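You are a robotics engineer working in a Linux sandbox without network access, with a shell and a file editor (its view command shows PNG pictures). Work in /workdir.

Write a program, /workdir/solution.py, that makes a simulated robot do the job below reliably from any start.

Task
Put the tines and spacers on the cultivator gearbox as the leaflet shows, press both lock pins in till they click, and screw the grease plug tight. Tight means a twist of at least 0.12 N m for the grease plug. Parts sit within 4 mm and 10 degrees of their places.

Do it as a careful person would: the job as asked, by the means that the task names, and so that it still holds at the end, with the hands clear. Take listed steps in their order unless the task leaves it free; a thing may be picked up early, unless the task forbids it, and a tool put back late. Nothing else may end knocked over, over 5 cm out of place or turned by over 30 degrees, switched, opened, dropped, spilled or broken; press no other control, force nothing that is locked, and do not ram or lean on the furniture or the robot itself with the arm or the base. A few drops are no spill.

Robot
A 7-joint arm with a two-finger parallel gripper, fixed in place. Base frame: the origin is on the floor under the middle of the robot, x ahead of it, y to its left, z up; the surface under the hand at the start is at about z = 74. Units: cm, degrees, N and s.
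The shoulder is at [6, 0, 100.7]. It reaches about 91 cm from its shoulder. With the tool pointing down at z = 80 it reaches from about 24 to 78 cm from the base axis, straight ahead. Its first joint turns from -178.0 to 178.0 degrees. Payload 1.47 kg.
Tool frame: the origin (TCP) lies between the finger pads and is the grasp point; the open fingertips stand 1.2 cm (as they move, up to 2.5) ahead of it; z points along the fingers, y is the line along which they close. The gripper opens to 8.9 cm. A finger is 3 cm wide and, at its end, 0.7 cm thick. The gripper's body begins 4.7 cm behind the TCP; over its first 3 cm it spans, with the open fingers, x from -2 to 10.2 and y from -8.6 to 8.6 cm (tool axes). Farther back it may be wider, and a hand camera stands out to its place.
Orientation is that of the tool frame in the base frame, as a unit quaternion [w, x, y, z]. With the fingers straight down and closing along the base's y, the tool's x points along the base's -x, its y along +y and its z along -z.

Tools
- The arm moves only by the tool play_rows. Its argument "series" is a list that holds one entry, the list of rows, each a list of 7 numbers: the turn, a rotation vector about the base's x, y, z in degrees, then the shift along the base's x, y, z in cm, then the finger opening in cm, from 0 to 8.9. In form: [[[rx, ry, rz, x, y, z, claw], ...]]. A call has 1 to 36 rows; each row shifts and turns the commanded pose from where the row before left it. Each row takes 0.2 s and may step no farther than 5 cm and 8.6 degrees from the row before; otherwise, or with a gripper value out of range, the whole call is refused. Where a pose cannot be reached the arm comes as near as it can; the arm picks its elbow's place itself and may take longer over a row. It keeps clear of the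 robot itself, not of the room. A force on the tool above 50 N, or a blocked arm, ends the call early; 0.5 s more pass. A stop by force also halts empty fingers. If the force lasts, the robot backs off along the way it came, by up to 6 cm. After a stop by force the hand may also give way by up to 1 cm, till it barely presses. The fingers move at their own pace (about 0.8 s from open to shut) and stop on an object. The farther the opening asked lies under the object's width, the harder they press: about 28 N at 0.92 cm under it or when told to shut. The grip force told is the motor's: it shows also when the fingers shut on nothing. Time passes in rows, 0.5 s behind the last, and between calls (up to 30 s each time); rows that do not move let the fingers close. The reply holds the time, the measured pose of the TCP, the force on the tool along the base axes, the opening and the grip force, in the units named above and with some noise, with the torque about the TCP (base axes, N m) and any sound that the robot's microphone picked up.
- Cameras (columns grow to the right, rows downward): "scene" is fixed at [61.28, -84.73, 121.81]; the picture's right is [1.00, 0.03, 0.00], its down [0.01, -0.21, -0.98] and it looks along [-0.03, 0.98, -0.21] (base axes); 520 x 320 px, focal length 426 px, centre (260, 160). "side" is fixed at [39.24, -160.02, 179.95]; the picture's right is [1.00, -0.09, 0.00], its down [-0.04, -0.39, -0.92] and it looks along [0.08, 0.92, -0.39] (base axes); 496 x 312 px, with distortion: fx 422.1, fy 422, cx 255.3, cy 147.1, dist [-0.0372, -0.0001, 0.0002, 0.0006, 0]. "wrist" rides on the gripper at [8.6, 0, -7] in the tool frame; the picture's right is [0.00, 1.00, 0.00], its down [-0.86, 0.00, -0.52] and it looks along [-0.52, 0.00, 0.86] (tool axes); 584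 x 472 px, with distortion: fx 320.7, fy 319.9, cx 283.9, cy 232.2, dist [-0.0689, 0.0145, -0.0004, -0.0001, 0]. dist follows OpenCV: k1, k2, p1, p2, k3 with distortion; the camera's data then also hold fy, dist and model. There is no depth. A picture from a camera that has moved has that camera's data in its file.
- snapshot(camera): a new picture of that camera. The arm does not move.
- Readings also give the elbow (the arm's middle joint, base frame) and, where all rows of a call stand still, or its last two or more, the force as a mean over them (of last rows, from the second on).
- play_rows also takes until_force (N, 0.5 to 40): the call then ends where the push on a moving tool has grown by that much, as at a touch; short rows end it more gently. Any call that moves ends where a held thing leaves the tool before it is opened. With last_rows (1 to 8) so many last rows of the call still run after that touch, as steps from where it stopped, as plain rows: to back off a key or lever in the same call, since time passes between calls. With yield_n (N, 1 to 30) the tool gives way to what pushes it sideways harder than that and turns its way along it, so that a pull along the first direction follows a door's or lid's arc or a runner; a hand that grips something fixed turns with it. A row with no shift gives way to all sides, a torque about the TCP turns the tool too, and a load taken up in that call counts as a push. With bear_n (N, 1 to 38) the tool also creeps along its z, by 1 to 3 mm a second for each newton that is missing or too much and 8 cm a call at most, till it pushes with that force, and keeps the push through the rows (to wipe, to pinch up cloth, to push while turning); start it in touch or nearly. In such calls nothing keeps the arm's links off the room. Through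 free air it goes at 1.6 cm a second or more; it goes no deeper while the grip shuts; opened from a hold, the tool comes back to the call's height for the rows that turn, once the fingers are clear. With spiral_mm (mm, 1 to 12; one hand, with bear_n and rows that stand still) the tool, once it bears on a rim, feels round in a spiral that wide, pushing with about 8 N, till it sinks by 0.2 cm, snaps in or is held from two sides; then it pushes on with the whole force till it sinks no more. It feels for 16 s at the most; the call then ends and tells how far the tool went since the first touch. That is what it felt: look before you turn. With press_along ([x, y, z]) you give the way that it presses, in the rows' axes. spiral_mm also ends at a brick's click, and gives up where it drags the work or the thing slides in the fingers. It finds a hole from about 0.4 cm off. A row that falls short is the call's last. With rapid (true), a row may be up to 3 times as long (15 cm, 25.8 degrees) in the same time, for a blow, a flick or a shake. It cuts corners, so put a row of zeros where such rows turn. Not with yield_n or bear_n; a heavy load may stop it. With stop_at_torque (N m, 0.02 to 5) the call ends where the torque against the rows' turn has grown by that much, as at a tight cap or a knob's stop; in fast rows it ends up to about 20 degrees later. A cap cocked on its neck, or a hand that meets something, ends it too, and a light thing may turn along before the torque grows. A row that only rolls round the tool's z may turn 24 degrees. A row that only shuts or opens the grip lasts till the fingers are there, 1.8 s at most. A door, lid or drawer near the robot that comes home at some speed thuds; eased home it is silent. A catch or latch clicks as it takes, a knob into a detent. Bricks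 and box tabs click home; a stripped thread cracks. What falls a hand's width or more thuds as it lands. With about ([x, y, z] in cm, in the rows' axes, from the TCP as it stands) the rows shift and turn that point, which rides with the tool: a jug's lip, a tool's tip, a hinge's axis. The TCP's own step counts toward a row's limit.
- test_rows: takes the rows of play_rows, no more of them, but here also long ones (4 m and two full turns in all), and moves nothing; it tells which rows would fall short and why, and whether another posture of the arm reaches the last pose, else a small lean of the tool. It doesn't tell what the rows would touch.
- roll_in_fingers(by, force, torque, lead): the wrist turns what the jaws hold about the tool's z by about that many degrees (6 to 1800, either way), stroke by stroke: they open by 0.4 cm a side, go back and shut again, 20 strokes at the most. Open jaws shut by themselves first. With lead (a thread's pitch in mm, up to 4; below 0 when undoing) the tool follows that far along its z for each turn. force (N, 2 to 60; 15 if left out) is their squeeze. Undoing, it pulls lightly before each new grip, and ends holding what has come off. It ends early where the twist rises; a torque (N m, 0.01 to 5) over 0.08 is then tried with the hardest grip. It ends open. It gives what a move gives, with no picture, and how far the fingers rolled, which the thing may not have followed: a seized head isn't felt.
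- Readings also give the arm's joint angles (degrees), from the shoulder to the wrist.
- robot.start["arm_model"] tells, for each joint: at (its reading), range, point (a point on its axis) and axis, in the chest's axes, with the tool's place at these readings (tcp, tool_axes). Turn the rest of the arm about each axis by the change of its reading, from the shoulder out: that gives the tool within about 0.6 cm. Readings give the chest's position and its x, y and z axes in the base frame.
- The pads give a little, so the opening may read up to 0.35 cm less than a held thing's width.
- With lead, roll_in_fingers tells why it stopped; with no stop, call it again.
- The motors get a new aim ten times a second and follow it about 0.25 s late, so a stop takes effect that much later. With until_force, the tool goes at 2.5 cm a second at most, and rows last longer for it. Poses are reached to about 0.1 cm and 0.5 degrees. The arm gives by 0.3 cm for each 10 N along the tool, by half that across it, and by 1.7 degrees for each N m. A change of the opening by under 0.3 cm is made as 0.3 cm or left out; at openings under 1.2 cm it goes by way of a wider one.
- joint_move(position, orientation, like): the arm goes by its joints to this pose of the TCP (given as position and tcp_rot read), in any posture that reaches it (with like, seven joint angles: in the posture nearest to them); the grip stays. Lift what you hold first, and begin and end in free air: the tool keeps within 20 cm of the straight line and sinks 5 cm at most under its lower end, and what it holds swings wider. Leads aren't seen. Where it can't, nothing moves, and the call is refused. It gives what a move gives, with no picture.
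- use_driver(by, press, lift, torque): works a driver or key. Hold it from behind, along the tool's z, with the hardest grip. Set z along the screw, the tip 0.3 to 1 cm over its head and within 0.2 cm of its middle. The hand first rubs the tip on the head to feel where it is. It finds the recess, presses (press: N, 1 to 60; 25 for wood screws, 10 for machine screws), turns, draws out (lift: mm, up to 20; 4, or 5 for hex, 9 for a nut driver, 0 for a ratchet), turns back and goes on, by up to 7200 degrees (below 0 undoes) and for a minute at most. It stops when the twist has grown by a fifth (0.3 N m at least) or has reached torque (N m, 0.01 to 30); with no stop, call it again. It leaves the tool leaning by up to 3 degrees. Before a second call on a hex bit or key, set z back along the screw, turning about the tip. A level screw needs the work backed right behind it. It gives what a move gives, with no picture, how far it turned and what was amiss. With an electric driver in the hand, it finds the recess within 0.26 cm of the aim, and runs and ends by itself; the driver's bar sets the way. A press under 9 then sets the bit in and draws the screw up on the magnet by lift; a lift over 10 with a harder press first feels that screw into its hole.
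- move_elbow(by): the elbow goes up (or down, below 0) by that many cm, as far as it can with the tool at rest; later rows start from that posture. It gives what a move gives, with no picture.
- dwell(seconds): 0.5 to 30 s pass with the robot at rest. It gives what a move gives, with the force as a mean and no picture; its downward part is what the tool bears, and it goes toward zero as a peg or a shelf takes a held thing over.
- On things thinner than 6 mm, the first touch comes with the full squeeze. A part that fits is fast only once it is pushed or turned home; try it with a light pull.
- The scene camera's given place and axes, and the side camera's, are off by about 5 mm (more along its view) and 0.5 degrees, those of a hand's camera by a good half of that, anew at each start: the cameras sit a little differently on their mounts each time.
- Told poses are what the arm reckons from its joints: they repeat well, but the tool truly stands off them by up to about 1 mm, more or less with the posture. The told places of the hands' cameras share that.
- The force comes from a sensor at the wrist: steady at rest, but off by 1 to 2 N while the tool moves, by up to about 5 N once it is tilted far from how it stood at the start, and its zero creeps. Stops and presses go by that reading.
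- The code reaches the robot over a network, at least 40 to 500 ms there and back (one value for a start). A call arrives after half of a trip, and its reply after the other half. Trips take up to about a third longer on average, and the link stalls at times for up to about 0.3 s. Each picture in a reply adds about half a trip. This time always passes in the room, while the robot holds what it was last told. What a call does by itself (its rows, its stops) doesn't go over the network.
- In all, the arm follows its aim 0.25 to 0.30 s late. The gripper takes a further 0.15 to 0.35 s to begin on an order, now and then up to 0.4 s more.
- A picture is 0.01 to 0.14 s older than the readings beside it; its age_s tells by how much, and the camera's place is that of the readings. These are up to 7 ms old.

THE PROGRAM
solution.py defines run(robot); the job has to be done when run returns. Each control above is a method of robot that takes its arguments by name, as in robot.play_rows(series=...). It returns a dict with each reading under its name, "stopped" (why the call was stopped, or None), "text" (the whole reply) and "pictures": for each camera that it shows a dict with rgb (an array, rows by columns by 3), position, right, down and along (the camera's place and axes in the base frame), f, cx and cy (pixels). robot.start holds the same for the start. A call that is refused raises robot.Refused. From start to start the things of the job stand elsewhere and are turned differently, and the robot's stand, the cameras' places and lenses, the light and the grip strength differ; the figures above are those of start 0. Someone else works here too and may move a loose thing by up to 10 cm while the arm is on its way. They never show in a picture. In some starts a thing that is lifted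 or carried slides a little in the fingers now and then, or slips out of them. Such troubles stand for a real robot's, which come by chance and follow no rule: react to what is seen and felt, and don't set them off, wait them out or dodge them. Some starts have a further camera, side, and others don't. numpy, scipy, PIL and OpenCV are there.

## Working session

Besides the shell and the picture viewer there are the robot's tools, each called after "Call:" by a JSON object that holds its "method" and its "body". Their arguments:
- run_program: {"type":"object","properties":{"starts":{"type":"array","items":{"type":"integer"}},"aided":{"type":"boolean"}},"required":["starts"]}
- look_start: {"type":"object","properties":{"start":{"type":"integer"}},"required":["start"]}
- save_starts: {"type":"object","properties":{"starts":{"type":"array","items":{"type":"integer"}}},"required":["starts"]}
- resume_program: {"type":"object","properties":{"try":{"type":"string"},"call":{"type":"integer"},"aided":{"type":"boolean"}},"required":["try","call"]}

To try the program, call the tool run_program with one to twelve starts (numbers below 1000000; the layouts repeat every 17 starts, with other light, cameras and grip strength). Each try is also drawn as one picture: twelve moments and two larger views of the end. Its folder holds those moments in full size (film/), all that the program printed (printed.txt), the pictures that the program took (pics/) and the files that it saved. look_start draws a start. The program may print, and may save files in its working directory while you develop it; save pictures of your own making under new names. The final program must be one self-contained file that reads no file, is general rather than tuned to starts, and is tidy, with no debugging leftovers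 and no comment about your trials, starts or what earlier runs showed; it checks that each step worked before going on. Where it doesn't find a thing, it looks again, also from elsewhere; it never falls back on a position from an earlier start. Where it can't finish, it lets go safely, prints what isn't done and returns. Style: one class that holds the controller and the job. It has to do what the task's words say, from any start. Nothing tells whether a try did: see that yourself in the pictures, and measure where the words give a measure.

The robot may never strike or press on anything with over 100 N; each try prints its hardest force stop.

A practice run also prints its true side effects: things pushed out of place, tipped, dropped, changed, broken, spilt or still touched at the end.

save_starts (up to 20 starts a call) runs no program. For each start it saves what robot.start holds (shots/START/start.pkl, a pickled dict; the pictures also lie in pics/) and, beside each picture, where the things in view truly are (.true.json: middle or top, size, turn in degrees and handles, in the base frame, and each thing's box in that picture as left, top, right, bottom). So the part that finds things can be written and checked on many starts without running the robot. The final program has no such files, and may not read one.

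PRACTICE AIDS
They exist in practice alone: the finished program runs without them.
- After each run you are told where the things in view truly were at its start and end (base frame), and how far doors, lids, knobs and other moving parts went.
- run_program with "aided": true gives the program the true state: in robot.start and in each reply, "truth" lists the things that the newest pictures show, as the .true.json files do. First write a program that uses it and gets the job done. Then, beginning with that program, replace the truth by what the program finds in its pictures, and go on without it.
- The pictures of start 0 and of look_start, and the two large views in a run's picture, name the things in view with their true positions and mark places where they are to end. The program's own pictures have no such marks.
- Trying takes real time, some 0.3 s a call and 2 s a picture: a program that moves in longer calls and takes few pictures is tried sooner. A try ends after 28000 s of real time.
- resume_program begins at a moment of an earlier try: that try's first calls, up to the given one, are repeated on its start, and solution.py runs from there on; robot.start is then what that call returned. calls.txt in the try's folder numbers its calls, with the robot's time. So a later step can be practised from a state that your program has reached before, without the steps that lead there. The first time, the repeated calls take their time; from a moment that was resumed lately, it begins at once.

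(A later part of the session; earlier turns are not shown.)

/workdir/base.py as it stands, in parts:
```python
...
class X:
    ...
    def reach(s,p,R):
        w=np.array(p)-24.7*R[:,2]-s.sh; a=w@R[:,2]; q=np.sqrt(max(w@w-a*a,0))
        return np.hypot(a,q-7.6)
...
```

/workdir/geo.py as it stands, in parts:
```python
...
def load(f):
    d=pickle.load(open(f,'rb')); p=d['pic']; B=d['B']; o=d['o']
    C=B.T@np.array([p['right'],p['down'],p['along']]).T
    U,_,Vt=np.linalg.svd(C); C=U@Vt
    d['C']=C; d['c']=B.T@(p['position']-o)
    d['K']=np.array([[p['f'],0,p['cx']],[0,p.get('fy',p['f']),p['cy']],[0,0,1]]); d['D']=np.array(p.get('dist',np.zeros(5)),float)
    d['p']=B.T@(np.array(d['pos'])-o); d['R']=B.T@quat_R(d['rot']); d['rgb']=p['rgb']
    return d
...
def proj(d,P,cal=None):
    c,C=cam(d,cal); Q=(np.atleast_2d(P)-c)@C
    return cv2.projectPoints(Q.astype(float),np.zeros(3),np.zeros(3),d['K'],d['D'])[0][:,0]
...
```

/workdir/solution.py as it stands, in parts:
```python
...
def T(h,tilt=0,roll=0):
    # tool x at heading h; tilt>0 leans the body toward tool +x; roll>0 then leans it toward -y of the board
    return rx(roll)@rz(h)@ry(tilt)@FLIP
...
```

View /workdir/v/a.png

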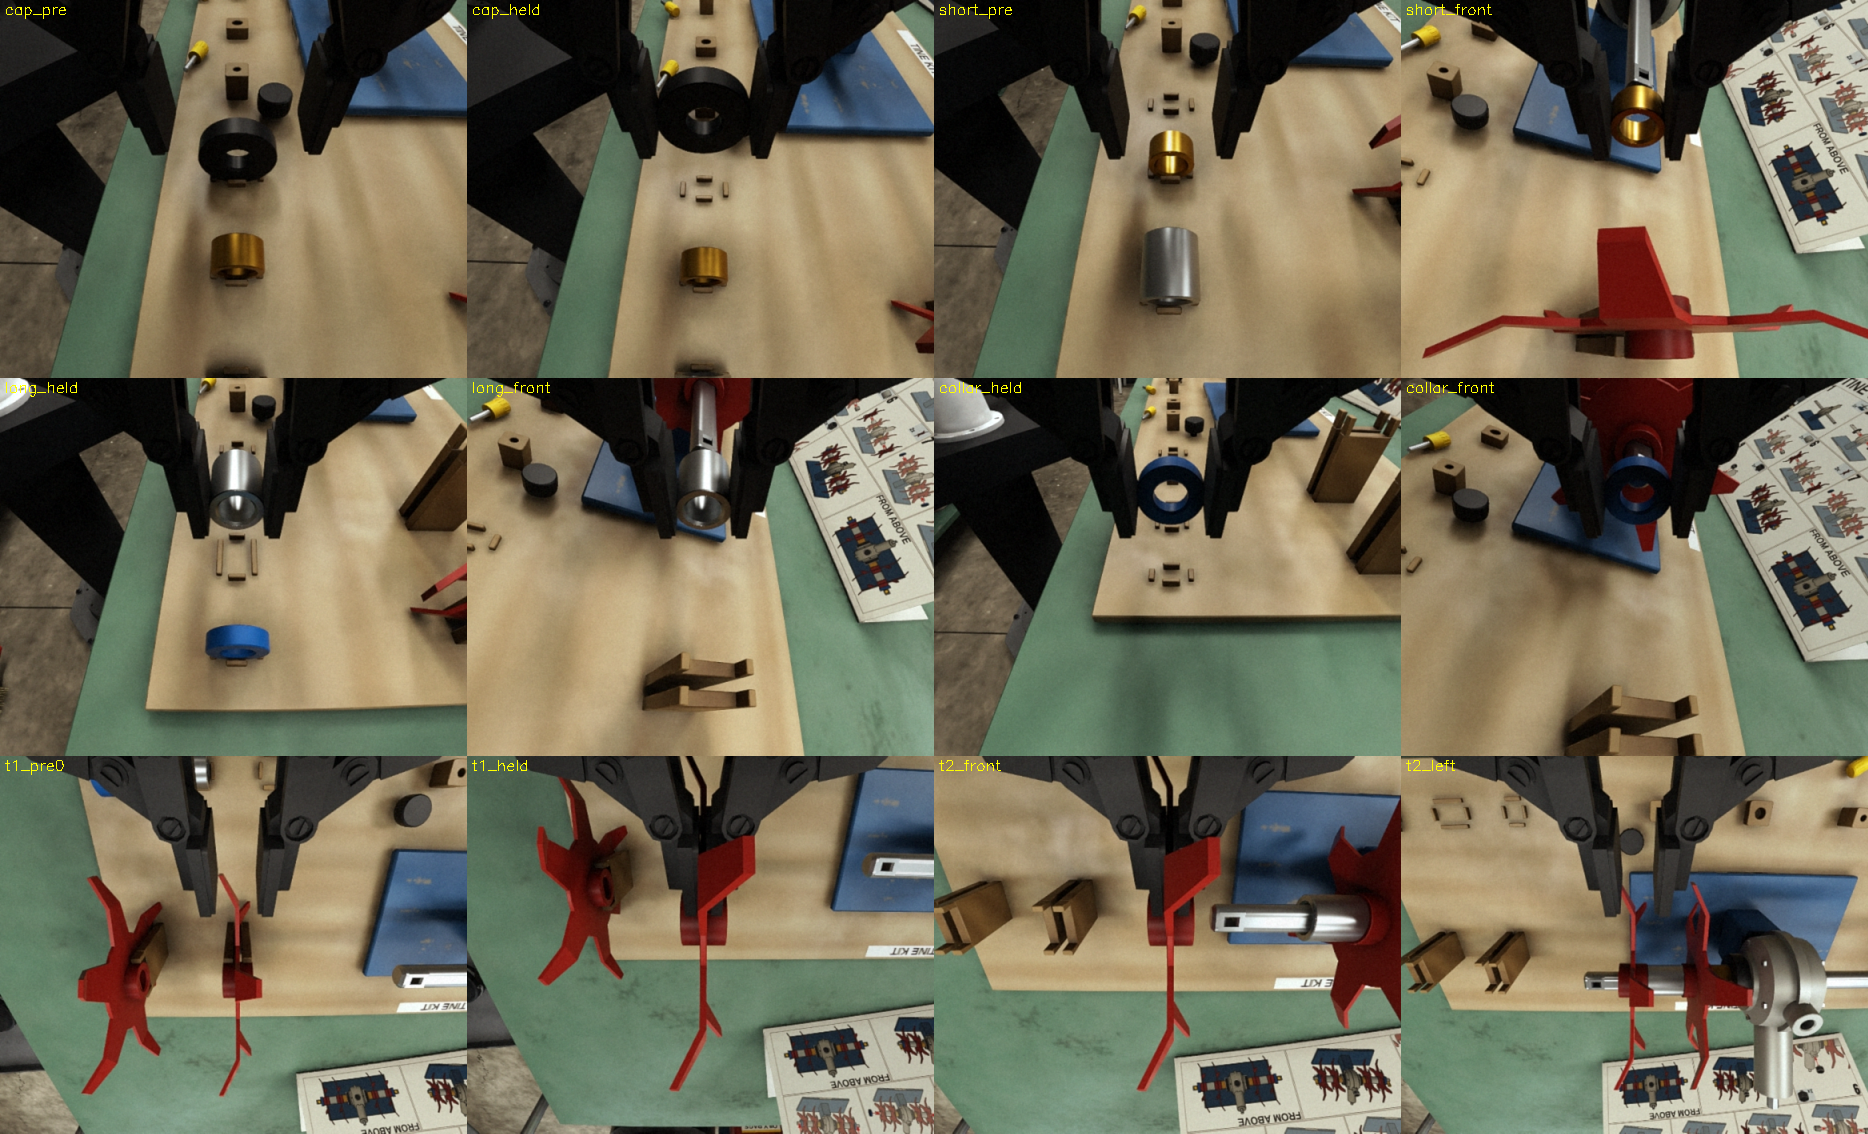

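```bash
mkdir -p /workdir/src; cd /workdir/src; cat > 00_head.py <<'EOF'
"""Assemble the cultivator gearbox: caps, spacers, tines and collars, two lock pins, the grease plug.

Lengths are in cm, angles in degrees. All poses are in the board frame: its origin is on the kit
board under the middle of the shaft, x runs along the shaft, y away from the robot, z up.
A pose is a pair (position, rotation matrix). A part's own x is its axis.
"""
from types import SimpleNamespace

import cv2
import numpy as np
from scipy.optimize import least_squares
from scipy.spatial import cKDTree
from scipy.spatial.transform import Rotation

X, Y, Z = np.eye(3)
FINGERS_DOWN = np.diag([1.0, -1.0, -1.0])
BOARD_HEIGHT = 75.0
SHAFT_Z, SHAFT_END, SHAFT_FLAT = 11.0, 16.6, 11.68
PIN_X, BOSS_TOP = 15.55, 16.4

# Each kind of part as cylinders (radius, from, to) along its axis; the first one is gripped.
SHAPES = {
    "dust cap": [(2.3, -0.6, 0.6)],
    "short spacer": [(1.35, -0.8, 0.8)],
    "long spacer": [(1.35, -1.5, 1.5)],
    "end collar": [(1.7, -0.5, 0.5)],
    "tine": [(1.35, -1.2, 1.2), (3.9, -0.15, 0.15)],
    "lock pin": [(0.635, -0.95, 0.95), (0.225, 0.95, 3.15)],
    "grease plug": [(1.25, -0.6, 0.6), (0.5, 0.6, 1.6)],
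}
PEGS = ("lock pin", "grease plug")
# The leaflet's steps for each side: kind, its middle in the kit, its |x| on the shaft.
STACK = [
    ("dust cap", (18.5, -13, 2.3), 3.6),
    ("short spacer", (24.5, -13, 1.35), 5.0),
    ("tine", (27.5, 2.4, 7.65), 7.0),
    ("long spacer", (31.25, -13, 1.35), 9.7),
    ("tine", (36.5, 2.4, 7.65), 12.4),
    ("end collar", (37.8, -13, 1.7), 14.1),
]
# What stands fixed: boxes (middle, half sizes) and rods (from, to, radius).
BOXES = [((0, 0, 4), (2.6, 2.6, 3.2)), ((0, -13, 0.6), (1.2, 1.2, 0.65))] + [
    box for s in (1, -1) for box in (((s * 10, -13, 1.2), (0.9, 0.9, 1.15)),
                                     ((s * 27.5, 2.4, 4), (0.9, 2.3, 4)), ((s * 36.5, 2.4, 4), (0.9, 2.3, 4)))]
RODS = [((-3, 0, SHAFT_Z), (3, 0, SHAFT_Z), 4.2), ((-SHAFT_END, 0, SHAFT_Z), (SHAFT_END, 0, SHAFT_Z), 0.95),
        ((0, 0, 14), (0, 0, BOSS_TOP), 1.1), ((0, 2.5, 12.7), (0, 7.6, 16.1), 1.9), ((0, 7.6, 16.1), (0, 9.5, 17.4), 0.6)]


def turn(axis, degrees):
    return Rotation.from_rotvec(np.multiply(axis, degrees), degrees=True).as_matrix()


def rotvec(R):
    return Rotation.from_matrix(R).as_rotvec(degrees=True)


def unit(v):
    return v / (np.linalg.norm(v, axis=-1, keepdims=True) + 1e-12)


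def angle(a, b):
    return np.degrees(np.arccos(np.clip(np.dot(a, b), -1, 1)))


def frame_along(axis):
    """A rotation whose x is the axis and whose y is level."""
    y = unit(np.cross(Z, axis)) if abs(axis[2]) < 0.999 else unit(Y - axis * axis[1])
    return np.column_stack([axis, y, np.cross(axis, y)])


def hand(heading, tilt=0.0, roll=0.0):
    """Fingers down with the camera's side at the heading; then leant to that side, and to the robot."""
    return turn(X, roll) @ turn(Z, heading) @ turn(Y, tilt) @ FINGERS_DOWN


def fingertip(opening):
    """How far the fingertips stand ahead of the TCP."""
    return np.sqrt(30.25 - (opening / 2 - 0.9) ** 2) - 2.99


def between(a, b, count):
    """That many poses in even steps after pose a, the last one being b."""
    swing = rotvec(b[1] @ a[1].T)
    return [(a[0] + (b[0] - a[0]) * t, turn(swing, t) @ a[1]) for t in np.arange(1, count + 1) / count]


def steps_between(a, b, length, degrees):
    return int(np.ceil(max(np.linalg.norm(b[0] - a[0]) / length, np.linalg.norm(rotvec(b[1] @ a[1].T)) / degrees, 1)))


def grid(*ranges, step):
    axes = [np.linspace(lo, hi, int(np.ceil((hi - lo) / step)) + 1) for lo, hi in ranges]
    return np.stack(np.meshgrid(*axes, indexing="ij"), -1).reshape(-1, len(ranges))


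def cylinder_points(radius, start, end, step=0.35):
    """Points on the surface of a cylinder along x."""
    profile = [(x, radius) for x in grid((start, end), step=step)[:, 0]]
    profile += [(x, r) for x in (start, end) for r in np.arange(radius - step, 0, -step)]
    rings = []
    for x, r in profile:
        t = np.linspace(0, 2 * np.pi, max(6, int(2 * np.pi * r / step)), endpoint=False)
        rings.append(np.column_stack([np.full_like(t, x), r * np.cos(t), r * np.sin(t)]))
    return np.vstack(rings)


def part_points(kind):
    points = [cylinder_points(*piece) for piece in SHAPES[kind]]
    if kind == "tine":
        r, across, side = grid((3.5, 8.5), (-1, 1), (-1, 1), step=0.5).T
        arm = np.column_stack([side * np.interp(r, [6.2, 8.5], [0.15, 1.3]), r, across * np.interp(r, [3.5, 8.5], [1.3, 0.5])])
        points += [arm[abs(side) == 1] @ turn(X, 60 * k).T for k in range(6)]
    return np.vstack(points)


def fixed_points():
    points = []
    for middle, half in BOXES:
        box = grid(*[(-h, h) for h in half], step=0.4)
        points.append(middle + box[(abs(box) > np.array(half) - 0.01).any(1)])
    for start, end, radius in RODS:
        axis = np.subtract(end, start)
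        points.append(start + cylinder_points(radius, 0, np.linalg.norm(axis), 0.5) @ frame_along(unit(axis)).T)
    for x, y, z in ((41, -18, 0), (41, 14, 0), (13, -7, 1), (13, 7, 1)):
        points.append(grid((-x, x), (y, y), (z, z), step=0.4))
    leaflet = grid((-28, 24), (22, 22), (-1, 26), step=2.0)
    leaflet[:, 1] += 0.45 * leaflet[:, 2]
    return np.vstack(points + [leaflet])


def floor_height(points):
    """The height of the gearbox's foot plate, the board or the table under each point."""
    x, y = np.abs(points[..., 0]), points[..., 1]
    return np.where((x < 13) & (abs(y) < 7), 1.0, np.where((x < 41) & (y > -18) & (y < 14), 0.0, -1.0))


def hand_gap(points, opening):
    """Distance of points, given in the tool frame, from the fingers, the hand and its camera."""
    x, y, z = points[:, 0], abs(points[:, 1]), points[:, 2]
    back, half = fingertip(opening) - z, opening / 2
    outer = half + np.interp(back, [0, 3.2, 5.6], [0.7, 1.5, 4.15])
    finger = np.maximum.reduce([abs(x) - 1.5, half - y, y - outer, -back, back - 10])
    body = np.maximum.reduce([abs(x) - np.interp(-z, [7.7, 10], [2, 4.3]), y - 5.3, z + 4.7, -z - 29])
    camera = np.maximum.reduce([abs(x - 6.3) - 4.1, y - 4.5, z + 5.8, -z - 12])
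    return np.minimum.reduce([finger, body, camera])


def hand_corners(opening):
    """The outermost points of the hand in the tool frame."""
    half, tip = opening / 2, fingertip(opening)
    rims = [(x, y, z) for x in (-1.5, 0, 1.5) for y, z in ((half, tip), (half + 0.7, tip), (half + 4.15, tip - 5.6))]
    rims += [(10.4, 4.5, -5.8), (10.4, 4.5, -12), (-4.3, 4.3, -10)]
    return np.vstack([rims, np.multiply(rims, (1, -1, 1))])


class Trouble(Exception):
    """A step did not work; the message says what was seen or felt."""


EOF
cat > 10_motion.py <<'EOF'
class Assembler:
    """Drives the arm, looks through its cameras and does the job."""

    def __init__(self, robot):
        self.robot, self.reply = robot, robot.start
        self.opening = min(robot.start["width"], 8.9)
        self.heard = ""
        self.origin, self.axes = np.array([0, 0, BOARD_HEIGHT]), np.eye(3)
        self.mount = np.zeros(6)
        self.read_arm_model(robot.start)
        self.fixed = fixed_points()
        self.points = {kind: part_points(kind) for kind in SHAPES}
        self.held = None
        self.parts = [self.new_part(kind, side, (np.multiply(place, (side, 1, 1)), np.eye(3)), (side * x, 0, SHAFT_Z))
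                      for kind, place, x in STACK for side in (1, -1)]
        self.parts += [self.new_part("lock pin", side, None, (side * PIN_X, 0, SHAFT_FLAT + 0.95)) for side in (1, -1)]
        self.parts += [self.new_part("grease plug", 0, None, (0, 0, BOSS_TOP + 0.9))]

    @staticmethod
    def new_part(kind, side, pose, seat):
        """pose is where the part lies (None if unknown), hold its pose in the tool frame while carried."""
        name = {1: "right ", -1: "left ", 0: ""}[side] + kind
        return SimpleNamespace(name=name, kind=kind, side=side, pose=pose, seat=np.array(seat, float),
                               hold=None, mounted=False, done=False)

    # ---------------------------------------------------------------- the arm

    def read_arm_model(self, start):
        model, chest = start["arm_model"], np.array(start["chest axes"]).T
        self.joint_zero, self.joint_range = np.array(model["at"]), np.array(model["range"])
        self.joint_points = np.array(model["point"]) @ chest.T + start["chest position"]
        self.joint_axes = unit(np.array(model["axis"]) @ chest.T)
        self.tool_zero = (chest @ model["tcp"] + start["chest position"],
                          Rotation.from_matrix(chest @ np.array(model["tool_axes"]).T).as_matrix())

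    def forward(self, joints):
        """The tool's pose in the base frame and its Jacobian."""
        R, shift, points, axes = np.eye(3), np.zeros(3), [], []
        for point, axis, M in zip(self.joint_points, self.joint_axes, turn(self.joint_axes, (joints - self.joint_zero)[:, None])):
            points.append(R @ point + shift)
            axes.append(R @ axis)
            shift, R = shift + R @ (point - M @ point), R @ M
        position = R @ self.tool_zero[0] + shift
        return position, R @ self.tool_zero[1], np.vstack([np.cross(axes, position - points).T, 20 * np.transpose(axes)])

    def posture(self, pose):
        """Joint angles for a pose with the elbow up, or None where it is out of reach."""
        position, R = self.origin + self.axes @ pose[0], self.axes @ pose[1]
        x, y, _ = position - 20 * R[:, 2] - self.joint_points[0]
        bearing, heading = np.degrees(np.arctan2([y, R[1, 0] - R[0, 1] * -1], [x, R[0, 0] - R[1, 1]]))
        joints = np.array([bearing, 20, 0, 100, 0, 50, (bearing - heading + 180) % 360 - 180])
        stiffness = np.array([0, 0.05, 1, 0, 0.5, 0, 0])
        for _ in range(40):
            reached, turned, J = self.forward(joints)
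            error = np.r_[position - reached, 20 * np.radians(rotvec(R @ turned.T))]
            step = np.degrees(np.linalg.solve(J.T @ J + np.diag(stiffness + 2), J.T @ error - stiffness * np.radians(joints)))
            joints = np.clip(joints + step * min(1, 20 / abs(step).max()), self.joint_range[:, 0] + 4, self.joint_range[:, 1] - 4)
            if np.linalg.norm(error) < 0.1:
                return joints
        return None

    def strain(self, pose):
        """How awkward a pose is for the arm: 0 when easy, infinite when out of reach."""
        joints = self.posture(pose)
        if joints is None:
            return np.inf
        elbow, wrist, roll = joints[3], joints[5], abs(joints[6])
        if not 22 < elbow < 162:
            return np.inf
        return max(0, 55 - elbow) / 25 + max(0, elbow - 148) / 12 + max(0, 32 - wrist) / 20 + max(0, roll - 150) / 20

    def call(self, control, **arguments):
        self.reply = getattr(self.robot, control)(**arguments)
        self.heard += " " + str(self.reply.get("heard", ""))
        return self.reply["stopped"]

    @property
    def pose(self):
        w, x, y, z = self.reply["tcp_rot"]
        return (self.axes.T @ (self.reply["position"] - self.origin),
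                self.axes.T @ Rotation.from_quat([x, y, z, w]).as_matrix())

    @property
    def force(self):
        return self.axes.T @ self.reply["wrist_force"]

    def play(self, rows, **options):
        """Play rows of (turn, shift) in the board frame; returns why they stopped, if they did."""
        rows = [[*self.axes @ swing, *self.axes @ shift, self.opening] for swing, shift in rows]
        for first in range(0, len(rows), 36):
            if self.call("play_rows", series=[np.array(rows[first:first + 36]).tolist()], **options):
                return self.reply["stopped"]
        return None

    def move(self, *poses, step=4.0, **options):
        """Go in straight lines through the poses."""
        rows, last = [], self.pose
        for pose in poses:
            count = steps_between(last, pose, step, 7.5)
            rows += [(rotvec(pose[1] @ last[1].T) / count, (pose[0] - last[0]) / count)] * count
            last = pose
        return self.play(rows, **options)

    def shift(self, by, **options):
        position, R = self.pose
        return self.move((position + by, R), **options)

    def rest(self, rows=1, **options):
        return self.play([(np.zeros(3), np.zeros(3))] * rows, **options)

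    def settle_at(self, pose):
        """Go to a near pose and take out what the arm misses it by."""
        for _ in range(3):
            self.move(pose, step=2.0)
            self.rest()
            if np.linalg.norm(self.pose[0] - pose[0]) < 0.07:
                break

    def set_fingers(self, opening):
        self.opening = float(np.clip(opening, 0, 8.9))
        self.rest()
        return self.reply["width"]

    # ---------------------------------------------------------------- room to move

    def obstacles(self, *left_out):
        parts = [p for p in self.parts if p.pose is not None and p is not self.held and not any(p is q for q in left_out)]
        return np.vstack([self.fixed] + [p.pose[0] + self.points[p.kind] @ p.pose[1].T for p in parts])

    @staticmethod
    def clearance(pose, opening, obstacles):
        """The hand's least distance from the obstacles, and from what it is over."""
        position, R = pose
        corners = position + hand_corners(opening) @ R.T
        local = (obstacles - position) @ R
        local = local[(abs(local[:, 0] - 3) < 10) & (abs(local[:, 1]) < 11) & (local[:, 2] < 5)]
        return hand_gap(local, opening).min(initial=2.5), (corners[:, 2] - floor_height(corners)).min()

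    def way_clearance(self, poses):
        obstacles, least = self.obstacles(), np.inf
        tree = cKDTree(obstacles) if self.held else None
        for a, b in zip(poses, poses[1:]):
            for pose in between(a, b, steps_between(a, b, 1.2, 6)):
                least = min(least, *self.clearance(pose, self.opening, obstacles))
                if self.held:
                    position, R = self.held_pose(pose)
                    points = position + self.points[self.held.kind][::3] @ R.T
                    least = min(least, tree.query(points, distance_upper_bound=2)[0].min())
        return least

    def held_pose(self, pose=None):
        position, R = pose or self.pose
        return position + R @ self.held.hold[0], R @ self.held.hold[1]

    def travel(self, goal, opening=None):
        """Go from one free pose to another by the lowest way that is clear."""
        start, joints = self.pose, self.posture(goal)
        if joints is None:
            raise Trouble("a pose is out of reach")
        if opening is not None and opening < self.opening:
            self.set_fingers(opening)
        change = abs(joints - self.reply["joint angles"])
        by_joints = change[6] > 100 or change[2] > 45 or np.linalg.norm(rotvec(goal[1] @ start[1].T)) > 100

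        def raised(pose, z):
            return np.r_[pose[0][:2], max(pose[0][2], z)], pose[1]

        if by_joints:
            self.free_move(raised(start, 28))
            self.swing_to(raised(goal, 28))
            way = [goal]
        else:
            enough = min(1.2, self.way_clearance([start, start]) - 0.1, self.way_clearance([goal, goal]) - 0.1)
            ways = [[goal]] + [[raised(start, z), raised(goal, z), goal] for z in (9, 13, 17, 21, 25, 29)]
            way = next((w for w in ways if self.way_clearance([start] + w) >= enough), ways[-1])
        self.free_move(*way)
        if opening is not None and opening != self.opening:
            self.set_fingers(opening)

    def free_move(self, *poses, step=3.0):
        """Move where nothing should be met."""
        if self.move(*poses, step=step):
            raise Trouble("the arm stopped on its way: " + self.reply["stopped"])

    def swing_to(self, pose):
        joints = self.posture(pose)
        if joints is None:
            raise Trouble("a pose is out of reach")
        x, y, z, w = Rotation.from_matrix(self.axes @ pose[1]).as_quat().tolist()
        if self.call("joint_move", position=(self.origin + self.axes @ pose[0]).tolist(), orientation=[w, x, y, z], like=joints.tolist()):
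            raise Trouble("the arm stopped on its way: " + self.reply["stopped"])

EOF
cd ..; python - <<'EOF'
import pickle,numpy as np
exec(open('src/00_head.py').read()+open('src/10_motion.py').read())
import base,time
class R: pass
r=R(); r.start=pickle.load(open('shots/0/start.pkl','rb'))
a=Assembler(r); a.origin=np.array([37.12,37.12,75]); a.axes=turn(Z,-45)
print(len(a.fixed),{k:len(v) for k,v in a.points.items()})
for h in (0,45,90,180,220,-40):
    R_=a.axes@hand(h,20,10); print(h, np.degrees(np.arctan2(R_[1,0]+R_[0,1],R_[0,0]-R_[1,1]))+45)
for p in [(20,-13,3),(0,0,20),(-38,-13,3),(0,-18,3),(0,10,25),(0,20,25),(0,25,25)]:
    t=time.time(); print(p,a.posture((np.array(p,float),hand(0))),time.time()-t)
print(r.start['joint angles'])
EOF
```

```text
8219 {'dust cap': 437, 'short spacer': 212, 'long spacer': 308, 'end collar': 236, 'tine': 1772, 'lock pin': 137, 'grease plug': 216}
0 1.7676192958210777
45 46.236458608791104
90 89.99999999999999
180 178.2323807041789
220 218.6323199923876
-40 -38.63231999238761
(20, -13, 3) [ 20.89692299   5.7256794   -0.00934834 146.39388292  -0.00418552  27.87940846  65.91545989] 0.0010938644409179688
(0, 0, 20) [ 50.00435659   3.74522418  -0.00809614 115.40926684  -0.00202576  60.84369784  95.02497382] 0.0005691051483154297
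(-38, -13, 3) [ 95.13269543  29.85747153  -0.00649841 109.25633158   0.00087102  40.88054433 140.15319221] 0.0005259513854980469
(0, -18, 3) [ 52.96542212  -7.40395746  -0.01069117 162.36608752  -0.01082243  25.03807973  97.98788681] 0.0008144378662109375
(0, 10, 25) [49.13968098 21.70198132 -0.00440882 83.18320885  0.0005398  75.10507173 94.16535741] 0.0004932880401611328
(0, 20, 25) None 0.0059397220611572266
(0, 25, 25) None 0.005818605422973633
[50.8, 0.2, 2.8, 83.5, 0.0, 96.4, -126.3]
```

```bash
cd /workdir/src; sed -i 's/R\[1, 0\] - R\[0, 1\] \* -1/R[1, 0] + R[0, 1]/' 10_motion.py
python - <<'EOF'
s=open('00_head.py').read()
s=s.replace('''# What stands fixed:''','''# Ways to hold a round part, the best first: the angle from the fingers to the part's axis,
# the part's middle along the tool's x, and how far behind the fingertips that middle lies.
HOLDS = {
    "dust cap": [(-90, -1.05, 0.9), (-45, -1.18, 0.32), (45, 1.18, 0.32)],
    "short spacer": [(-90, -0.9, 0.8), (-45, -1.04, 0.46), (45, 1.04, 0.46)],
    "long spacer": [(-90, -1.1, 0.8), (-45, -0.8, 0.7), (45, 0.8, 0.7)],
    "end collar": [(-80, -1.1, 0.8), (-45, -1.25, 0.25), (45, 1.25, 0.25)],
    "lock pin": [(45, -0.99, 0.155), (60, -0.86, 0.17), (-60, 0.86, 0.17), (-45, 0.99, 0.155), (0, 0, 0.6),
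                 (90, 0, 0.47), (-90, 0, 0.47), (90, 0.9, 0.47), (-90, 0.9, 0.47), (90, -0.9, 0.47), (-90, -0.9, 0.47),
                 (120, 1.03, 0.27), (-120, -1.03, 0.27), (135, 1.17, 0.33), (-135, -1.17, 0.33)],
    "grease plug": [(0, 0, 0.55), (0, 0.8, 0.55), (0, -0.8, 0.55), (20, 0.2, 0.6), (-20, -0.2, 0.6), (45, -0.8, 0.7),
                    (-45, 0.8, 0.7), (45, 0.3, 0.6), (-45, -0.3, 0.6), (90, 0, 0.9), (-90, 0, 0.9),
                    (135, 0.8, 0.7), (-135, -0.8, 0.7), (135, 1.2, 0.3), (-135, -1.2, 0.3)],
}
# A tine is pinched by its disc between two arms: the hand's lean, and that gap's, towards the robot.
TINE_HOLDS = [(0, 0), (10, 0), (45, 60), (60, 60)]
# What stands fixed:''')
open('00_head.py','w').write(s)
EOF
cat > 30_plan.py <<'EOF'
    # ---------------------------------------------------------------- choosing a hold

    @staticmethod
    def grip_width(kind):
        return 0.3 if kind == "tine" else 2 * SHAPES[kind][0][0]

    def holds(self, kind):
        tip = fingertip(self.grip_width(kind))
        if kind == "tine":
            return [(np.array([-5 * np.sin(np.radians(lean - gap)), 0, tip + 1.9]), hand(90, -lean).T) for lean, gap in TINE_HOLDS]
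        return [(np.array([x, 0, tip - depth]), turn(Y, slant - 90)) for slant, x, depth in HOLDS[kind]]

    def best_pose(self, kind, hold, place, opening, obstacles, ways):
        """The easiest tool pose that has the part at a place, with room to come and go: (cost, pose).

        ways lists the shifts that the hand must be free to make there, besides backing off."""
        best = (np.inf, None)
        for spin in [0] if kind == "tine" else range(0, 360, 10):
            R = place[1] @ turn(X, spin) @ hold[1].T
            position, lean = place[0] - R @ hold[0], angle(-R[:, 2], Z)
            cost = (lean / 60) ** 2
            if lean > 66 or cost >= best[0]:
                continue
            spots = [position + way * t for way in [*ways, -self.stand_off(kind) * R[:, 2]] for t in (0.5, 1)]
            gap, height = self.clearance((position, R), opening, obstacles)
            shut = self.clearance((position, R), self.grip_width(kind), obstacles)
            if min(gap, height, *shut) < 0.1:
                continue
            room = min(self.clearance((spot, R), opening, obstacles)[0] for spot in spots)
            if room < 0.1:
                continue
            cost += 2 * max(0, 0.6 - min(gap, shut[0])) + max(0, 1 - room)
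            if cost < best[0]:
                cost += max(self.strain((spot, R)) for spot in [position] + spots[1::2])
            if cost < best[0]:
                best = (cost, (position, R))
        return best

    @staticmethod
    def stand_off(kind):
        return 8.0 if kind == "tine" else 4.0

    def plan(self, part, places, ways, obstacles=None):
        """The easiest way to take a part from where it lies to one of the places."""
        obstacles = self.obstacles(part) if obstacles is None else obstacles
        width, best = self.grip_width(part.kind), SimpleNamespace(cost=np.inf)
        both_ends = part.kind not in PEGS + ("tine",)
        lies = [part.pose] + [(part.pose[0], part.pose[1] @ turn(Z, 180))] * both_ends
        for rank, hold in enumerate(self.holds(part.kind)):
            picks = [(cost + 0.1 * rank + (1.6 - play), pose, width + play) for lie in lies for play in (1.6, 0.9)
                     for cost, pose in [self.best_pose(part.kind, hold, lie, width + play, obstacles, [3 * Z])]]
            pick_cost, pick, opening = min(picks, key=lambda found: found[0])
            for place in places:
                if pick_cost < best.cost:
                    cost, put = self.best_pose(part.kind, hold, place, width + 1.0, obstacles, ways)
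                    if pick_cost + cost < best.cost:
                        best = SimpleNamespace(cost=pick_cost + cost, hold=hold, pick=pick, opening=opening, put=put, place=place)
        return best

    def plan_fitting(self, part, obstacles=None):
        if part.kind in PEGS:
            lift = 1.4 if part.kind == "lock pin" else 0.0
            return self.plan(part, [(part.seat + lift * Z, frame_along(-Z))], [3 * Z], obstacles)
        R = np.eye(3) if part.kind == "tine" else frame_along(-part.side * X)
        return self.plan(part, [(part.seat, R)], [self.before_shaft(part) - part.seat], obstacles)

    @staticmethod
    def before_shaft(part):
        return np.array([part.side * (SHAFT_END + SHAPES[part.kind][0][2] + 0.9), 0, SHAFT_Z])

    def finished_obstacles(self, part):
        """What will be in the way of a peg once the shaft carries its parts."""
        stack = [p for p in self.parts if p.kind not in PEGS]
        return np.vstack([self.obstacles(part, *stack)] + [p.seat + self.points[p.kind] for p in stack])

    def rest_places(self, part):
        """Free places to put a part down, so that it can be taken again in a better way."""
        if part.kind not in PEGS:
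            return [(part.home[0] + 0.1 * Z, part.home[1])]
        radius = SHAPES[part.kind][0][0]
        tree = cKDTree(np.vstack([self.obstacles(part), self.finished_obstacles(part)]))
        spots = [np.array([x, -15.0, 0]) for x in (5, -5, 4, -4, 6, -6, 14, -14)]
        spots = sorted(spots, key=lambda spot: -min(3.0, tree.query(spot + Z)[0]))[:4]
        if part.kind == "grease plug" and part.pose[1][2, 0] < 0.5:
            return [(spot + 1.63 * Z, frame_along(-Z)) for spot in spots]
        return [(spot + (radius + 0.03) * Z, frame_along(turn(Z, heading) @ X)) for spot in spots for heading in (90, 60, 120)]

EOF
cat > 40_job.py <<'EOF'
    # ---------------------------------------------------------------- handling

    def backed_off(self, pose, kind):
        return pose[0] - self.stand_off(kind) * pose[1][:, 2], pose[1]

    def pick(self, part, planner):
        """Go over a part, look at it, take it and lift it; returns the plan that was followed."""
        for _ in range(4):
            plan = planner(part)
            if plan.cost == np.inf:
                raise Trouble("no way to take it where it lies")
            self.travel(self.backed_off(plan.pick, part.kind), plan.opening)
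            before = part.pose
            self.locate(part)
            if np.linalg.norm(part.pose[0] - before[0]) < 0.7 and angle(part.pose[1][:, 0], before[1][:, 0]) < 15:
                break
        else:
            raise Trouble("it is not where it was just seen")
        part.hold = plan.hold
        pose = self.tool_for(part, part.pose, plan.pick[1])
        self.free_move((pose[0] - 1.5 * pose[1][:, 2], pose[1]))
        if self.move(pose, step=0.5, until_force=5) and np.linalg.norm(self.pose[0] - pose[0]) > 0.25:
            self.move(self.backed_off(pose, part.kind))
            raise Trouble("the fingers met something on the way down")
        self.held = part
        self.set_fingers(self.grip_width(part.kind) - 1.0)
        self.check_grip()
        self.shift((6.5 if part.kind == "tine" else 3) * Z, step=1.5)
        self.check_grip()
        return plan

    def check_grip(self):
        part, width = self.held, self.reply["width"]
        if not -0.2 < width - self.grip_width(part.kind) < 0.2:
            self.held = None
            raise Trouble("the fingers read %.2f cm, they do not hold it" % width)

    def tool_for(self, part, place, near):
        """The tool pose, turned as little as may be from near, that has the held part at a place."""
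        if part.kind == "tine":
            R = place[1] @ part.hold[1].T
        else:
            now, wanted = near @ part.hold[1][:, 0], place[1][:, 0]
            if part.kind not in PEGS and now @ wanted < 0:
                wanted = -wanted
            R = turn(unit(np.cross(now, wanted)), angle(now, wanted)) @ near
        return place[0] - R @ part.hold[0], R

    def carry(self, part, place, near):
        """Bring the held part to a place in free air, by how it is seen to sit in the fingers."""
        self.travel(self.tool_for(part, place, near))
        self.check_grip()
        self.see_held(part)
        self.settle_at(self.tool_for(part, place, near))
        self.check_grip()

    def let_go(self):
        part = self.held
        part.pose, self.held = self.held_pose(), None
        self.set_fingers(self.grip_width(part.kind) + 1.0)
        self.free_move(self.backed_off(self.pose, part.kind), step=2.0)

    def move_aside(self, part):
        plan = self.pick(part, lambda p: self.plan(p, self.rest_places(p), [2 * Z]))
        self.carry(part, (plan.place[0] + 2 * Z, plan.place[1]), plan.put[1])
        self.move(self.tool_for(part, plan.place, plan.put[1]), step=0.4, until_force=3)
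        self.let_go()
        self.locate(part)

    def fetch(self, part):
        """Take a part in a hold that it can be fitted with; lay it down anew first if there is none."""
        for _ in range(2):
            if self.plan_fitting(part).cost < np.inf:
                break
            self.move_aside(part)
        return self.pick(part, self.plan_fitting)

    # ---------------------------------------------------------------- the job

    def slide_on(self, part):
        plan = self.fetch(part)
        inward, front = -part.side * X, self.before_shaft(part)
        self.carry(part, (front, plan.place[1]), plan.put[1])
        self.shift(3.0 * inward, step=0.4, until_force=6)
        self.note("on", part)
        self.shift(inward * ((part.seat - self.held_pose()[0]) @ inward + 0.5), step=0.5, until_force=8)
        self.note("home", part)
        short = (part.seat - self.held_pose()[0]) @ inward
        self.let_go()
        if short > 0.25:
            raise Trouble("it stopped %.1f cm short" % short)
        part.pose, part.mounted, part.done = (part.seat, np.eye(3)), True, True

    def set_in(self, part):
        plan = self.fetch(part)
        self.carry(part, (plan.place[0] + 1.3 * Z, plan.place[1]), plan.put[1])
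        self.shift(-1.8 * Z, step=0.15, until_force=4)
        self.note("in", part)
        self.let_go()
        part.mounted = True

    def press_pin(self, part):
        R = hand(0 if part.side > 0 else 180)
        top = part.seat + 0.95 * Z
        above = top + (2.5 + fingertip(0)) * Z + 0.7 * part.side * X
        self.travel((above, R), 0.0)
        for _ in range(4):
            self.heard = ""
            self.settle_at((above, R))
            self.shift(-2.6 * Z, step=0.3, until_force=3)
            self.rest(20, bear_n=36, yield_n=2)
            proud = self.pose[0][2] - fingertip(0) - top[2]
            self.note("pressed %.2f %s" % (proud, self.heard), part)
            self.shift(3 * Z, step=1.5)
            if "snap" in self.heard:
                part.pose, part.done = (part.seat, frame_along(-Z)), True
                return
        raise Trouble("it did not click")

    def screw_plug(self, part):
        R = hand(90)
        at = part.pose[0] * Z + (fingertip(2.5) - 0.5) * Z
        self.travel((at + 3 * Z, R), 4.0)
        self.settle_at((at, R))
        for _ in range(3):
            stopped = self.call("roll_in_fingers", by=1440, force=15, torque=0.22, lead=1.5)
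            self.note("rolled %s %s" % (self.reply.get("fingers rolled"), self.heard), part)
            if stopped:
                break
        self.set_fingers(4.5)
        self.shift(6 * Z)
        part.done = True

    def run(self):
        self.survey()
        for part in self.parts:
            if part.kind in PEGS and self.plan_fitting(part, self.finished_obstacles(part)).cost > 3.0:
                self.move_aside(part)
        for part in self.parts:
            if part.kind not in PEGS:
                self.slide_on(part)
                continue
            self.set_in(part)
            (self.press_pin if part.kind == "lock pin" else self.screw_plug)(part)
        self.travel((np.array([0, -12, 32.0]), hand(90)))


def run(robot):
    Assembler(robot).run()
EOF
sed -i 's/hold=None, mounted=False, done=False)/home=pose, hold=None, mounted=False, done=False)/' 10_motion.py
cat > stub.py <<'EOF'


import pickle,traceback
np.set_printoptions(suppress=True,linewidth=200,precision=2)
NAMES={'star tine':'tine'}
def things(r):
    t=r.get('truth'); return t['things'] if isinstance(t,dict) else t
class Dev(Assembler):
    n=0
    def note(s,tag,part=None):
        p,R=s.pose; up=-R[:,2]
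        print('%6.1f'%s.reply['time_s'],part.name if part else '',tag,'c',s.held_pose()[0] if s.held else p,'lean %.0f h %.0f'%(angle(up,Z),np.degrees(np.arctan2(R[1,0]+R[0,1],R[0,0]-R[1,1]))),'F',s.force.round(1),'w',s.reply['width'],'j',np.round(s.reply['joint angles']).astype(int),(s.reply['stopped'] or '')[:40])
    def snap(s,tag):
        r=s.robot.snapshot(camera='wrist'); s.pic=r['pictures']['wrist']; s.n+=1
        s.truth=[]
        for t in things(r):
            k=NAMES.get(t['name'],t['name'])
            if k in SHAPES:
                c=s.axes.T@(np.array(t['centre'])-s.origin); yaw=t['yaw']-s.yaw
                a=turn(Z,yaw)@turn(X,-t['tilt'])@Z
                s.truth.append((k,c,a,t))
        pickle.dump(dict(pic=s.pic,pose=s.pose,origin=s.origin,axes=s.axes,truth=s.truth,width=s.reply['width'],held=s.held,parts=s.parts,tag=tag),open('%03d_%s.pkl'%(s.n,tag.replace(' ','_')),'wb'))
        for k,c,a,t in s.truth:
            mid={'lock pin':1.1,'grease plug':0.5}.get(k,0)
            ps=[(s.held_pose() if p is s.held else p.pose,p) for p in s.parts if p.kind==k and p.pose is not None]
            if not ps: continue
            e,q,p=min(((c-q[0]-mid*q[1][:,0],q,p) for q,p in ps),key=lambda v:np.linalg.norm(v[0]))
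            an=min(angle(a,q[1][:,0]),angle(-a,q[1][:,0]))
            key=(p.name,tuple((c*2).round()))
            if (np.linalg.norm(e)>0.22 or an>12) and key not in s.told:
                s.told.add(key); print('   !!',tag,':',p.name,'HELD' if p is s.held else '','at',c,'off',e,'ang %.0f'%an,t['yaw']-s.yaw,t['tilt'])
    def true_pose(s,k,c,a):
        if k=='tine': return c,np.eye(3)
        if k not in PEGS: return c,frame_along(a)
        mid={'lock pin':1.1,'grease plug':0.5}[k]
        def px(P):
            q=(s.origin+s.axes@P-s.pic['position'])@np.array([s.pic['right'],s.pic['down'],s.pic['along']]).T
            K=np.array([[s.pic['f'],0,s.pic['cx']],[0,s.pic.get('fy',s.pic['f']),s.pic['cy']],[0,0,1]])
            u,v=cv2.projectPoints(q[None],np.zeros(3),np.zeros(3),K,np.array(s.pic.get('dist',np.zeros(5)),float))[0][0,0]
            u=int(np.clip(u,1,582));v=int(np.clip(v,1,470)); r,g,b=s.pic['rgb'][v-1:v+2,u-1:u+2].reshape(-1,3).mean(0)
            return (min(r,g)-b)/(r+g+10) if k=='lock pin' else -(r+g+b)
        if abs(a[2])<0.7 and px(c+1.4*mid*a)<px(c-1.4*mid*a): a=-a
        return c+mid*a,frame_along(-a)
    def survey(s):
        s.told=set()
        caps=[t for t in things(s.robot.start) if t['name']=='dust cap']; s.yaw=caps[0]['yaw']+90; s.axes=turn(Z,s.yaw)
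        o=np.mean([c['centre'] for c in caps],0)+s.axes@[0,14.45,-2.3]
        b=np.round(s.axes.T@o); b[2]=75; b[1]-=1.5; s.origin=s.axes@b
        found=[]
        for p,R in (((0,-16,36),hand(90,-25)),((20,-16,28),hand(90,-25)),((-20,-16,28),hand(90,-25)),((10,0,28),hand(20,-10,25))):
            if s.posture((np.array(p,float),R)) is None: continue
            s.travel((np.array(p,float),R)); s.snap('survey')
            for k,c,a,t in s.truth:
                if k in PEGS and not any(np.linalg.norm(c-f[1])<0.5 for f in found) and 0<t['box'][0] and t['box'][2]<584 and 0<t['box'][1] and t['box'][3]<472: found.append((k,c,s.true_pose(k,c,a)))
            if len(found)==3: break
        pins=sorted([f for f in found if f[0]=='lock pin'],key=lambda f:-f[1][0])
        for p,f in zip(s.parts[12:],pins+[f for f in found if f[0]!='lock pin']): p.pose=f[2]; print(p.name,p.pose[0],p.pose[1][:,0])
    def nearest(s,part,c0):
        c=[t for t in s.truth if t[0]==part.kind]
        return min(c,key=lambda t:np.linalg.norm(t[1]-c0)) if c else None
    def locate(s,part):
        s.snap('locate '+part.name); t=s.nearest(part,part.pose[0])
        if t is None: print('   !! not in view',part.name); return
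        q=s.true_pose(*t[:3])
        if part.kind in PEGS or np.linalg.norm(q[0]-part.pose[0])>0.25: part.pose=q
    def see_held(s,part):
        s.snap('held '+part.name); p,R=s.pose; h=s.held_pose(); t=s.nearest(part,h[0])
        if t is None: return
        e=t[1]-{'lock pin':1.1,'grease plug':0.5}.get(part.kind,0)*h[1][:,0]-h[0]
        if np.linalg.norm(e)>0.12 and np.linalg.norm(e)<2: part.hold=(part.hold[0]+R.T@e,part.hold[1])
    def let_go(s):
        part=s.held; super().let_go(); s.snap('left '+part.name)
    def pick(s,part,planner):
        plan=super().pick(part,planner); s.note('picked cost %.1f'%plan.cost,part); s.snap('lifted '+part.name); return plan
def run(robot):
    d=Dev(robot)
    try: d.run(); print('DONE')
    except Trouble as e:
        d.note('TROUBLE '+str(e)); print(d.reply['text'][:200]); d.snap('trouble')
EOF
cat > ../mk.sh <<'EOF'
#!/bin/bash
cd /workdir; cat src/[0-9]*.py $@ > solution.py
EOF
cd ..; ./mk.sh src/stub.py; cat > t_plan.py <<'EOF'
import pickle,time,sys,json
exec(open('solution.py').read())
class R: pass
for st in map(int,sys.argv[1:]):
    r=R(); r.start=pickle.load(open(f'shots/{st}/start.pkl','rb'))
    th=json.load(open(f'shots/{st}/pics/000_wrist.true.json'))['things']
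    a=Assembler(r)
    caps=[t for t in th if t['name']=='dust cap']; yaw=caps[0]['yaw']+90; a.axes=turn(Z,yaw)
    o=np.mean([c['centre'] for c in caps],0)+a.axes@[0,14.45,-2.3]; b=np.round(a.axes.T@o); b[2]=75; b[1]-=1.5; a.origin=a.axes@b
    print('==',st,a.axes.T@(a.joint_points[0]-a.origin))
    def d(p): 
        R=p[1]; return 'lean %2.0f h %4.0f'%(angle(-R[:,2],Z),np.degrees(np.arctan2(R[1,0]+R[0,1],R[0,0]-R[1,1])))+' '+str(a.posture(p).round().astype(int)[[3,5,6]])
    for p in a.parts[:12]:
        t=time.time(); pl=a.plan_fitting(p)
        print(p.name,'%.2f'%pl.cost,(pl.hold[0],d(pl.pick),d(pl.put)) if pl.cost<99 else '','%.2fs'%(time.time()-t))
        p.pose=(p.seat,np.eye(3))
EOF
python t_plan.py 0 9 15
```

```text
== 0 [ 14.24 -63.26  25.7 ]
right dust cap 1.75 (array([-1.05,  0.  ,  1.43]), 'lean  0 h  180 [121  37 -94]', 'lean  0 h    0 [78 63 99]') 0.17s
left dust cap 1.78 (array([-1.05,  0.  ,  1.43]), 'lean  0 h  180 [ 94  48 -56]', 'lean 10 h  180 [ 87  49 -71]') 0.17s
right short spacer 1.60 (array([-0.9 ,  0.  ,  1.69]), 'lean  0 h  180 [ 119   37 -101]', 'lean  0 h    0 [79 64 98]') 0.16s
left short spacer 1.63 (array([-0.9 ,  0.  ,  1.69]), 'lean  0 h   -0 [ 86  51 127]', 'lean 10 h  180 [ 86  50 -69]') 0.17s
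right tine 0.28 (array([-0.  ,  0.  ,  4.36]), 'lean  0 h   90 [ 66  68 -11]', 'lean  0 h   90 [77 67  7]') 0.03s
left tine inf  0.09s
right long spacer 0.62 (array([-1.1 ,  0.  ,  1.69]), 'lean  0 h  180 [ 115   39 -108]', 'lean  0 h    0 [80 63 93]') 0.13s
left long spacer 0.92 (array([-1.1 ,  0.  ,  1.69]), 'lean  0 h  180 [ 63  61 -47]', 'lean 10 h  180 [ 79  52 -65]') 0.14s
right tine 0.43 (array([-0.87,  0.  ,  4.36]), 'lean 10 h   90 [ 74  54 -21]', 'lean 10 h   90 [93 49  2]') 0.03s
left tine inf  0.09s
right end collar 0.63 (array([-1.1 ,  0.  ,  1.65]), 'lean 10 h  180 [ 113   36 -101]', 'lean 10 h    0 [80 64 82]') 0.13s
left end collar 0.72 (array([-1.1 ,  0.  ,  1.65]), 'lean 10 h   -0 [ 64  53 130]', 'lean 22 h  178 [ 79  50 -47]') 0.23s
== 9 [  4.25 -48.26  25.71]
right dust cap 1.78 (array([-1.05,  0.  ,  1.43]), 'lean 10 h -180 [ 139   42 -105]', 'lean  0 h    0 [122  49  90]') 0.15s
left dust cap 1.78 (array([-1.05,  0.  ,  1.43]), 'lean 10 h -180 [129  44 -64]', 'lean  0 h  180 [120  49 -80]') 0.12s
right short spacer 1.76 (array([-0.9 ,  0.  ,  1.69]), 'lean  0 h  180 [ 143   29 -119]', 'lean  0 h    0 [122  49  88]') 0.11s
left short spacer 1.60 (array([-0.9 ,  0.  ,  1.69]), 'lean  0 h   -0 [133  32 128]', 'lean  0 h  180 [120  50 -78]') 0.10s
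right tine 0.28 (array([-0.  ,  0.  ,  4.36]), 'lean  0 h   90 [104  54 -25]', 'lean  0 h   90 [120  53  -3]') 0.02s
left tine 0.28 (array([-0.  ,  0.  ,  4.36]), 'lean  0 h   90 [93 58 32]', 'lean  0 h   90 [117  54  13]') 0.02s
right long spacer 0.62 (array([-1.1 ,  0.  ,  1.69]), 'lean  0 h   -0 [133  32  51]', 'lean  0 h    0 [121  49  82]') 0.10s
left long spacer 0.62 (array([-1.1 ,  0.  ,  1.69]), 'lean  0 h  180 [120  37 -44]', 'lean  0 h  180 [117  51 -73]') 0.08s
right tine 0.28 (array([-0.  ,  0.  ,  4.36]), 'lean  0 h   90 [ 92  58 -32]', 'lean  0 h   90 [119  54 -10]') 0.02s
left tine 0.28 (array([-0.  ,  0.  ,  4.36]), 'lean  0 h   90 [75 65 39]', 'lean  0 h   90 [114  55  19]') 0.02s
right end collar 0.63 (array([-1.1 ,  0.  ,  1.65]), 'lean 10 h   -0 [115  47  37]', 'lean 10 h    0 [116  54  67]') 0.08s
left end collar 0.63 (array([-1.1 ,  0.  ,  1.65]), 'lean 10 h  180 [ 97  55 -33]', 'lean 10 h  180 [108  58 -59]') 0.08s
== 15 [-10.   -61.51  25.7 ]
right dust cap 1.75 (array([-1.05,  0.  ,  1.43]), 'lean  0 h  180 [ 107   43 -119]', 'lean  0 h    0 [81 62 77]') 0.10s
left dust cap 1.75 (array([-1.05,  0.  ,  1.43]), 'lean  0 h  180 [123  37 -79]', 'lean  0 h  180 [ 86  60 -95]') 0.10s
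right short spacer 1.60 (array([-0.9 ,  0.  ,  1.69]), 'lean  0 h  180 [  98   45 -125]', 'lean  0 h    0 [80 63 76]') 0.10s
left short spacer 1.60 (array([-0.9 ,  0.  ,  1.69]), 'lean  0 h   -0 [121  36 106]', 'lean  0 h  180 [ 86  61 -94]') 0.10s
right tine 1.06 (array([-0.87,  0.  ,  4.36]), 'lean 10 h   90 [ 45  67 -33]', 'lean 10 h   90 [ 91  51 -18]') 0.06s
left tine 0.28 (array([-0.  ,  0.  ,  4.36]), 'lean  0 h   90 [69 67 15]', 'lean  0 h   90 [84 64 -3]') 0.02s
right long spacer 0.62 (array([-1.1 ,  0.  ,  1.69]), 'lean  0 h  180 [  86   51 -130]', 'lean  0 h    0 [74 65 71]') 0.08s
left long spacer 0.62 (array([-1.1 ,  0.  ,  1.69]), 'lean  0 h  180 [113  39 -65]', 'lean  0 h  180 [ 87  61 -89]') 0.08s
right tine inf  0.08s
left tine 0.43 (array([-0.87,  0.  ,  4.36]), 'lean 10 h   90 [74 54 26]', 'lean 10 h   90 [98 48  3]') 0.02s
right end collar 0.72 (array([-1.1 ,  0.  ,  1.65]), 'lean 10 h  180 [  81   45 -127]', 'lean 14 h    1 [78 59 57]') 0.17s
left end collar 0.63 (array([-1.1 ,  0.  ,  1.65]), 'lean 10 h  180 [ 98  52 -51]', 'lean 10 h  180 [ 84  63 -77]') 0.08s
```

```bash
cd /workdir; cat > ov.py <<'EOF'
import sys; from geo import load,proj,ray,hit,tri,cam
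exec(open('src/00_head.py').read())
def wire_box(m,h):
    c=[np.array(m)+np.array(h)*s for s in [(i,j,k) for i in(-1,1) for j in(-1,1) for k in(-1,1)]]
    return [np.linspace(c[a],c[b],6) for a in range(8) for b in range(a) if bin(a^b).count('1')==1]
def wire_rod(a,b,r):
    F=frame_along(unit(np.subtract(b,a))); t=np.linspace(0,2*np.pi,40); c=r*np.c_[0*t,np.cos(t),np.sin(t)]@F.T
    return [a+c,b+c]
def draw(f,extra=[],sc=2):
    d=load(f); im=cv2.resize(d['rgb'][:,:,::-1].copy(),None,fx=sc,fy=sc,interpolation=cv2.INTER_CUBIC)
    L=extra[:]
    for m,h in BOXES: L+=wire_box(m,h)
    for a,b,r in RODS: L+=wire_rod(np.array(a),np.array(b),r)
    for l in L:
        q=(l-d['c'])@d['C']
        if (q[:,2]<2).any() or (abs(q[:,:2]/q[:,2:])>1.3).any(): continue
        cv2.polylines(im,[((proj(d,l)+0.5)*sc*8-4).astype(np.int32)],False,(0,255,0),1,cv2.LINE_AA,3)
    return im[::-1,::-1]
if __name__=='__main__':
    cv2.imwrite('v/a.png',np.vstack([np.hstack([draw('runs/006_start9/%s.pkl'%n,sc=1.6) for n in ns]) for ns in (('t2_left','collar_held'),('long_front','../011_start9/pin_done2'))]))
EOF
python ov.py
```

```text
(no output)
```

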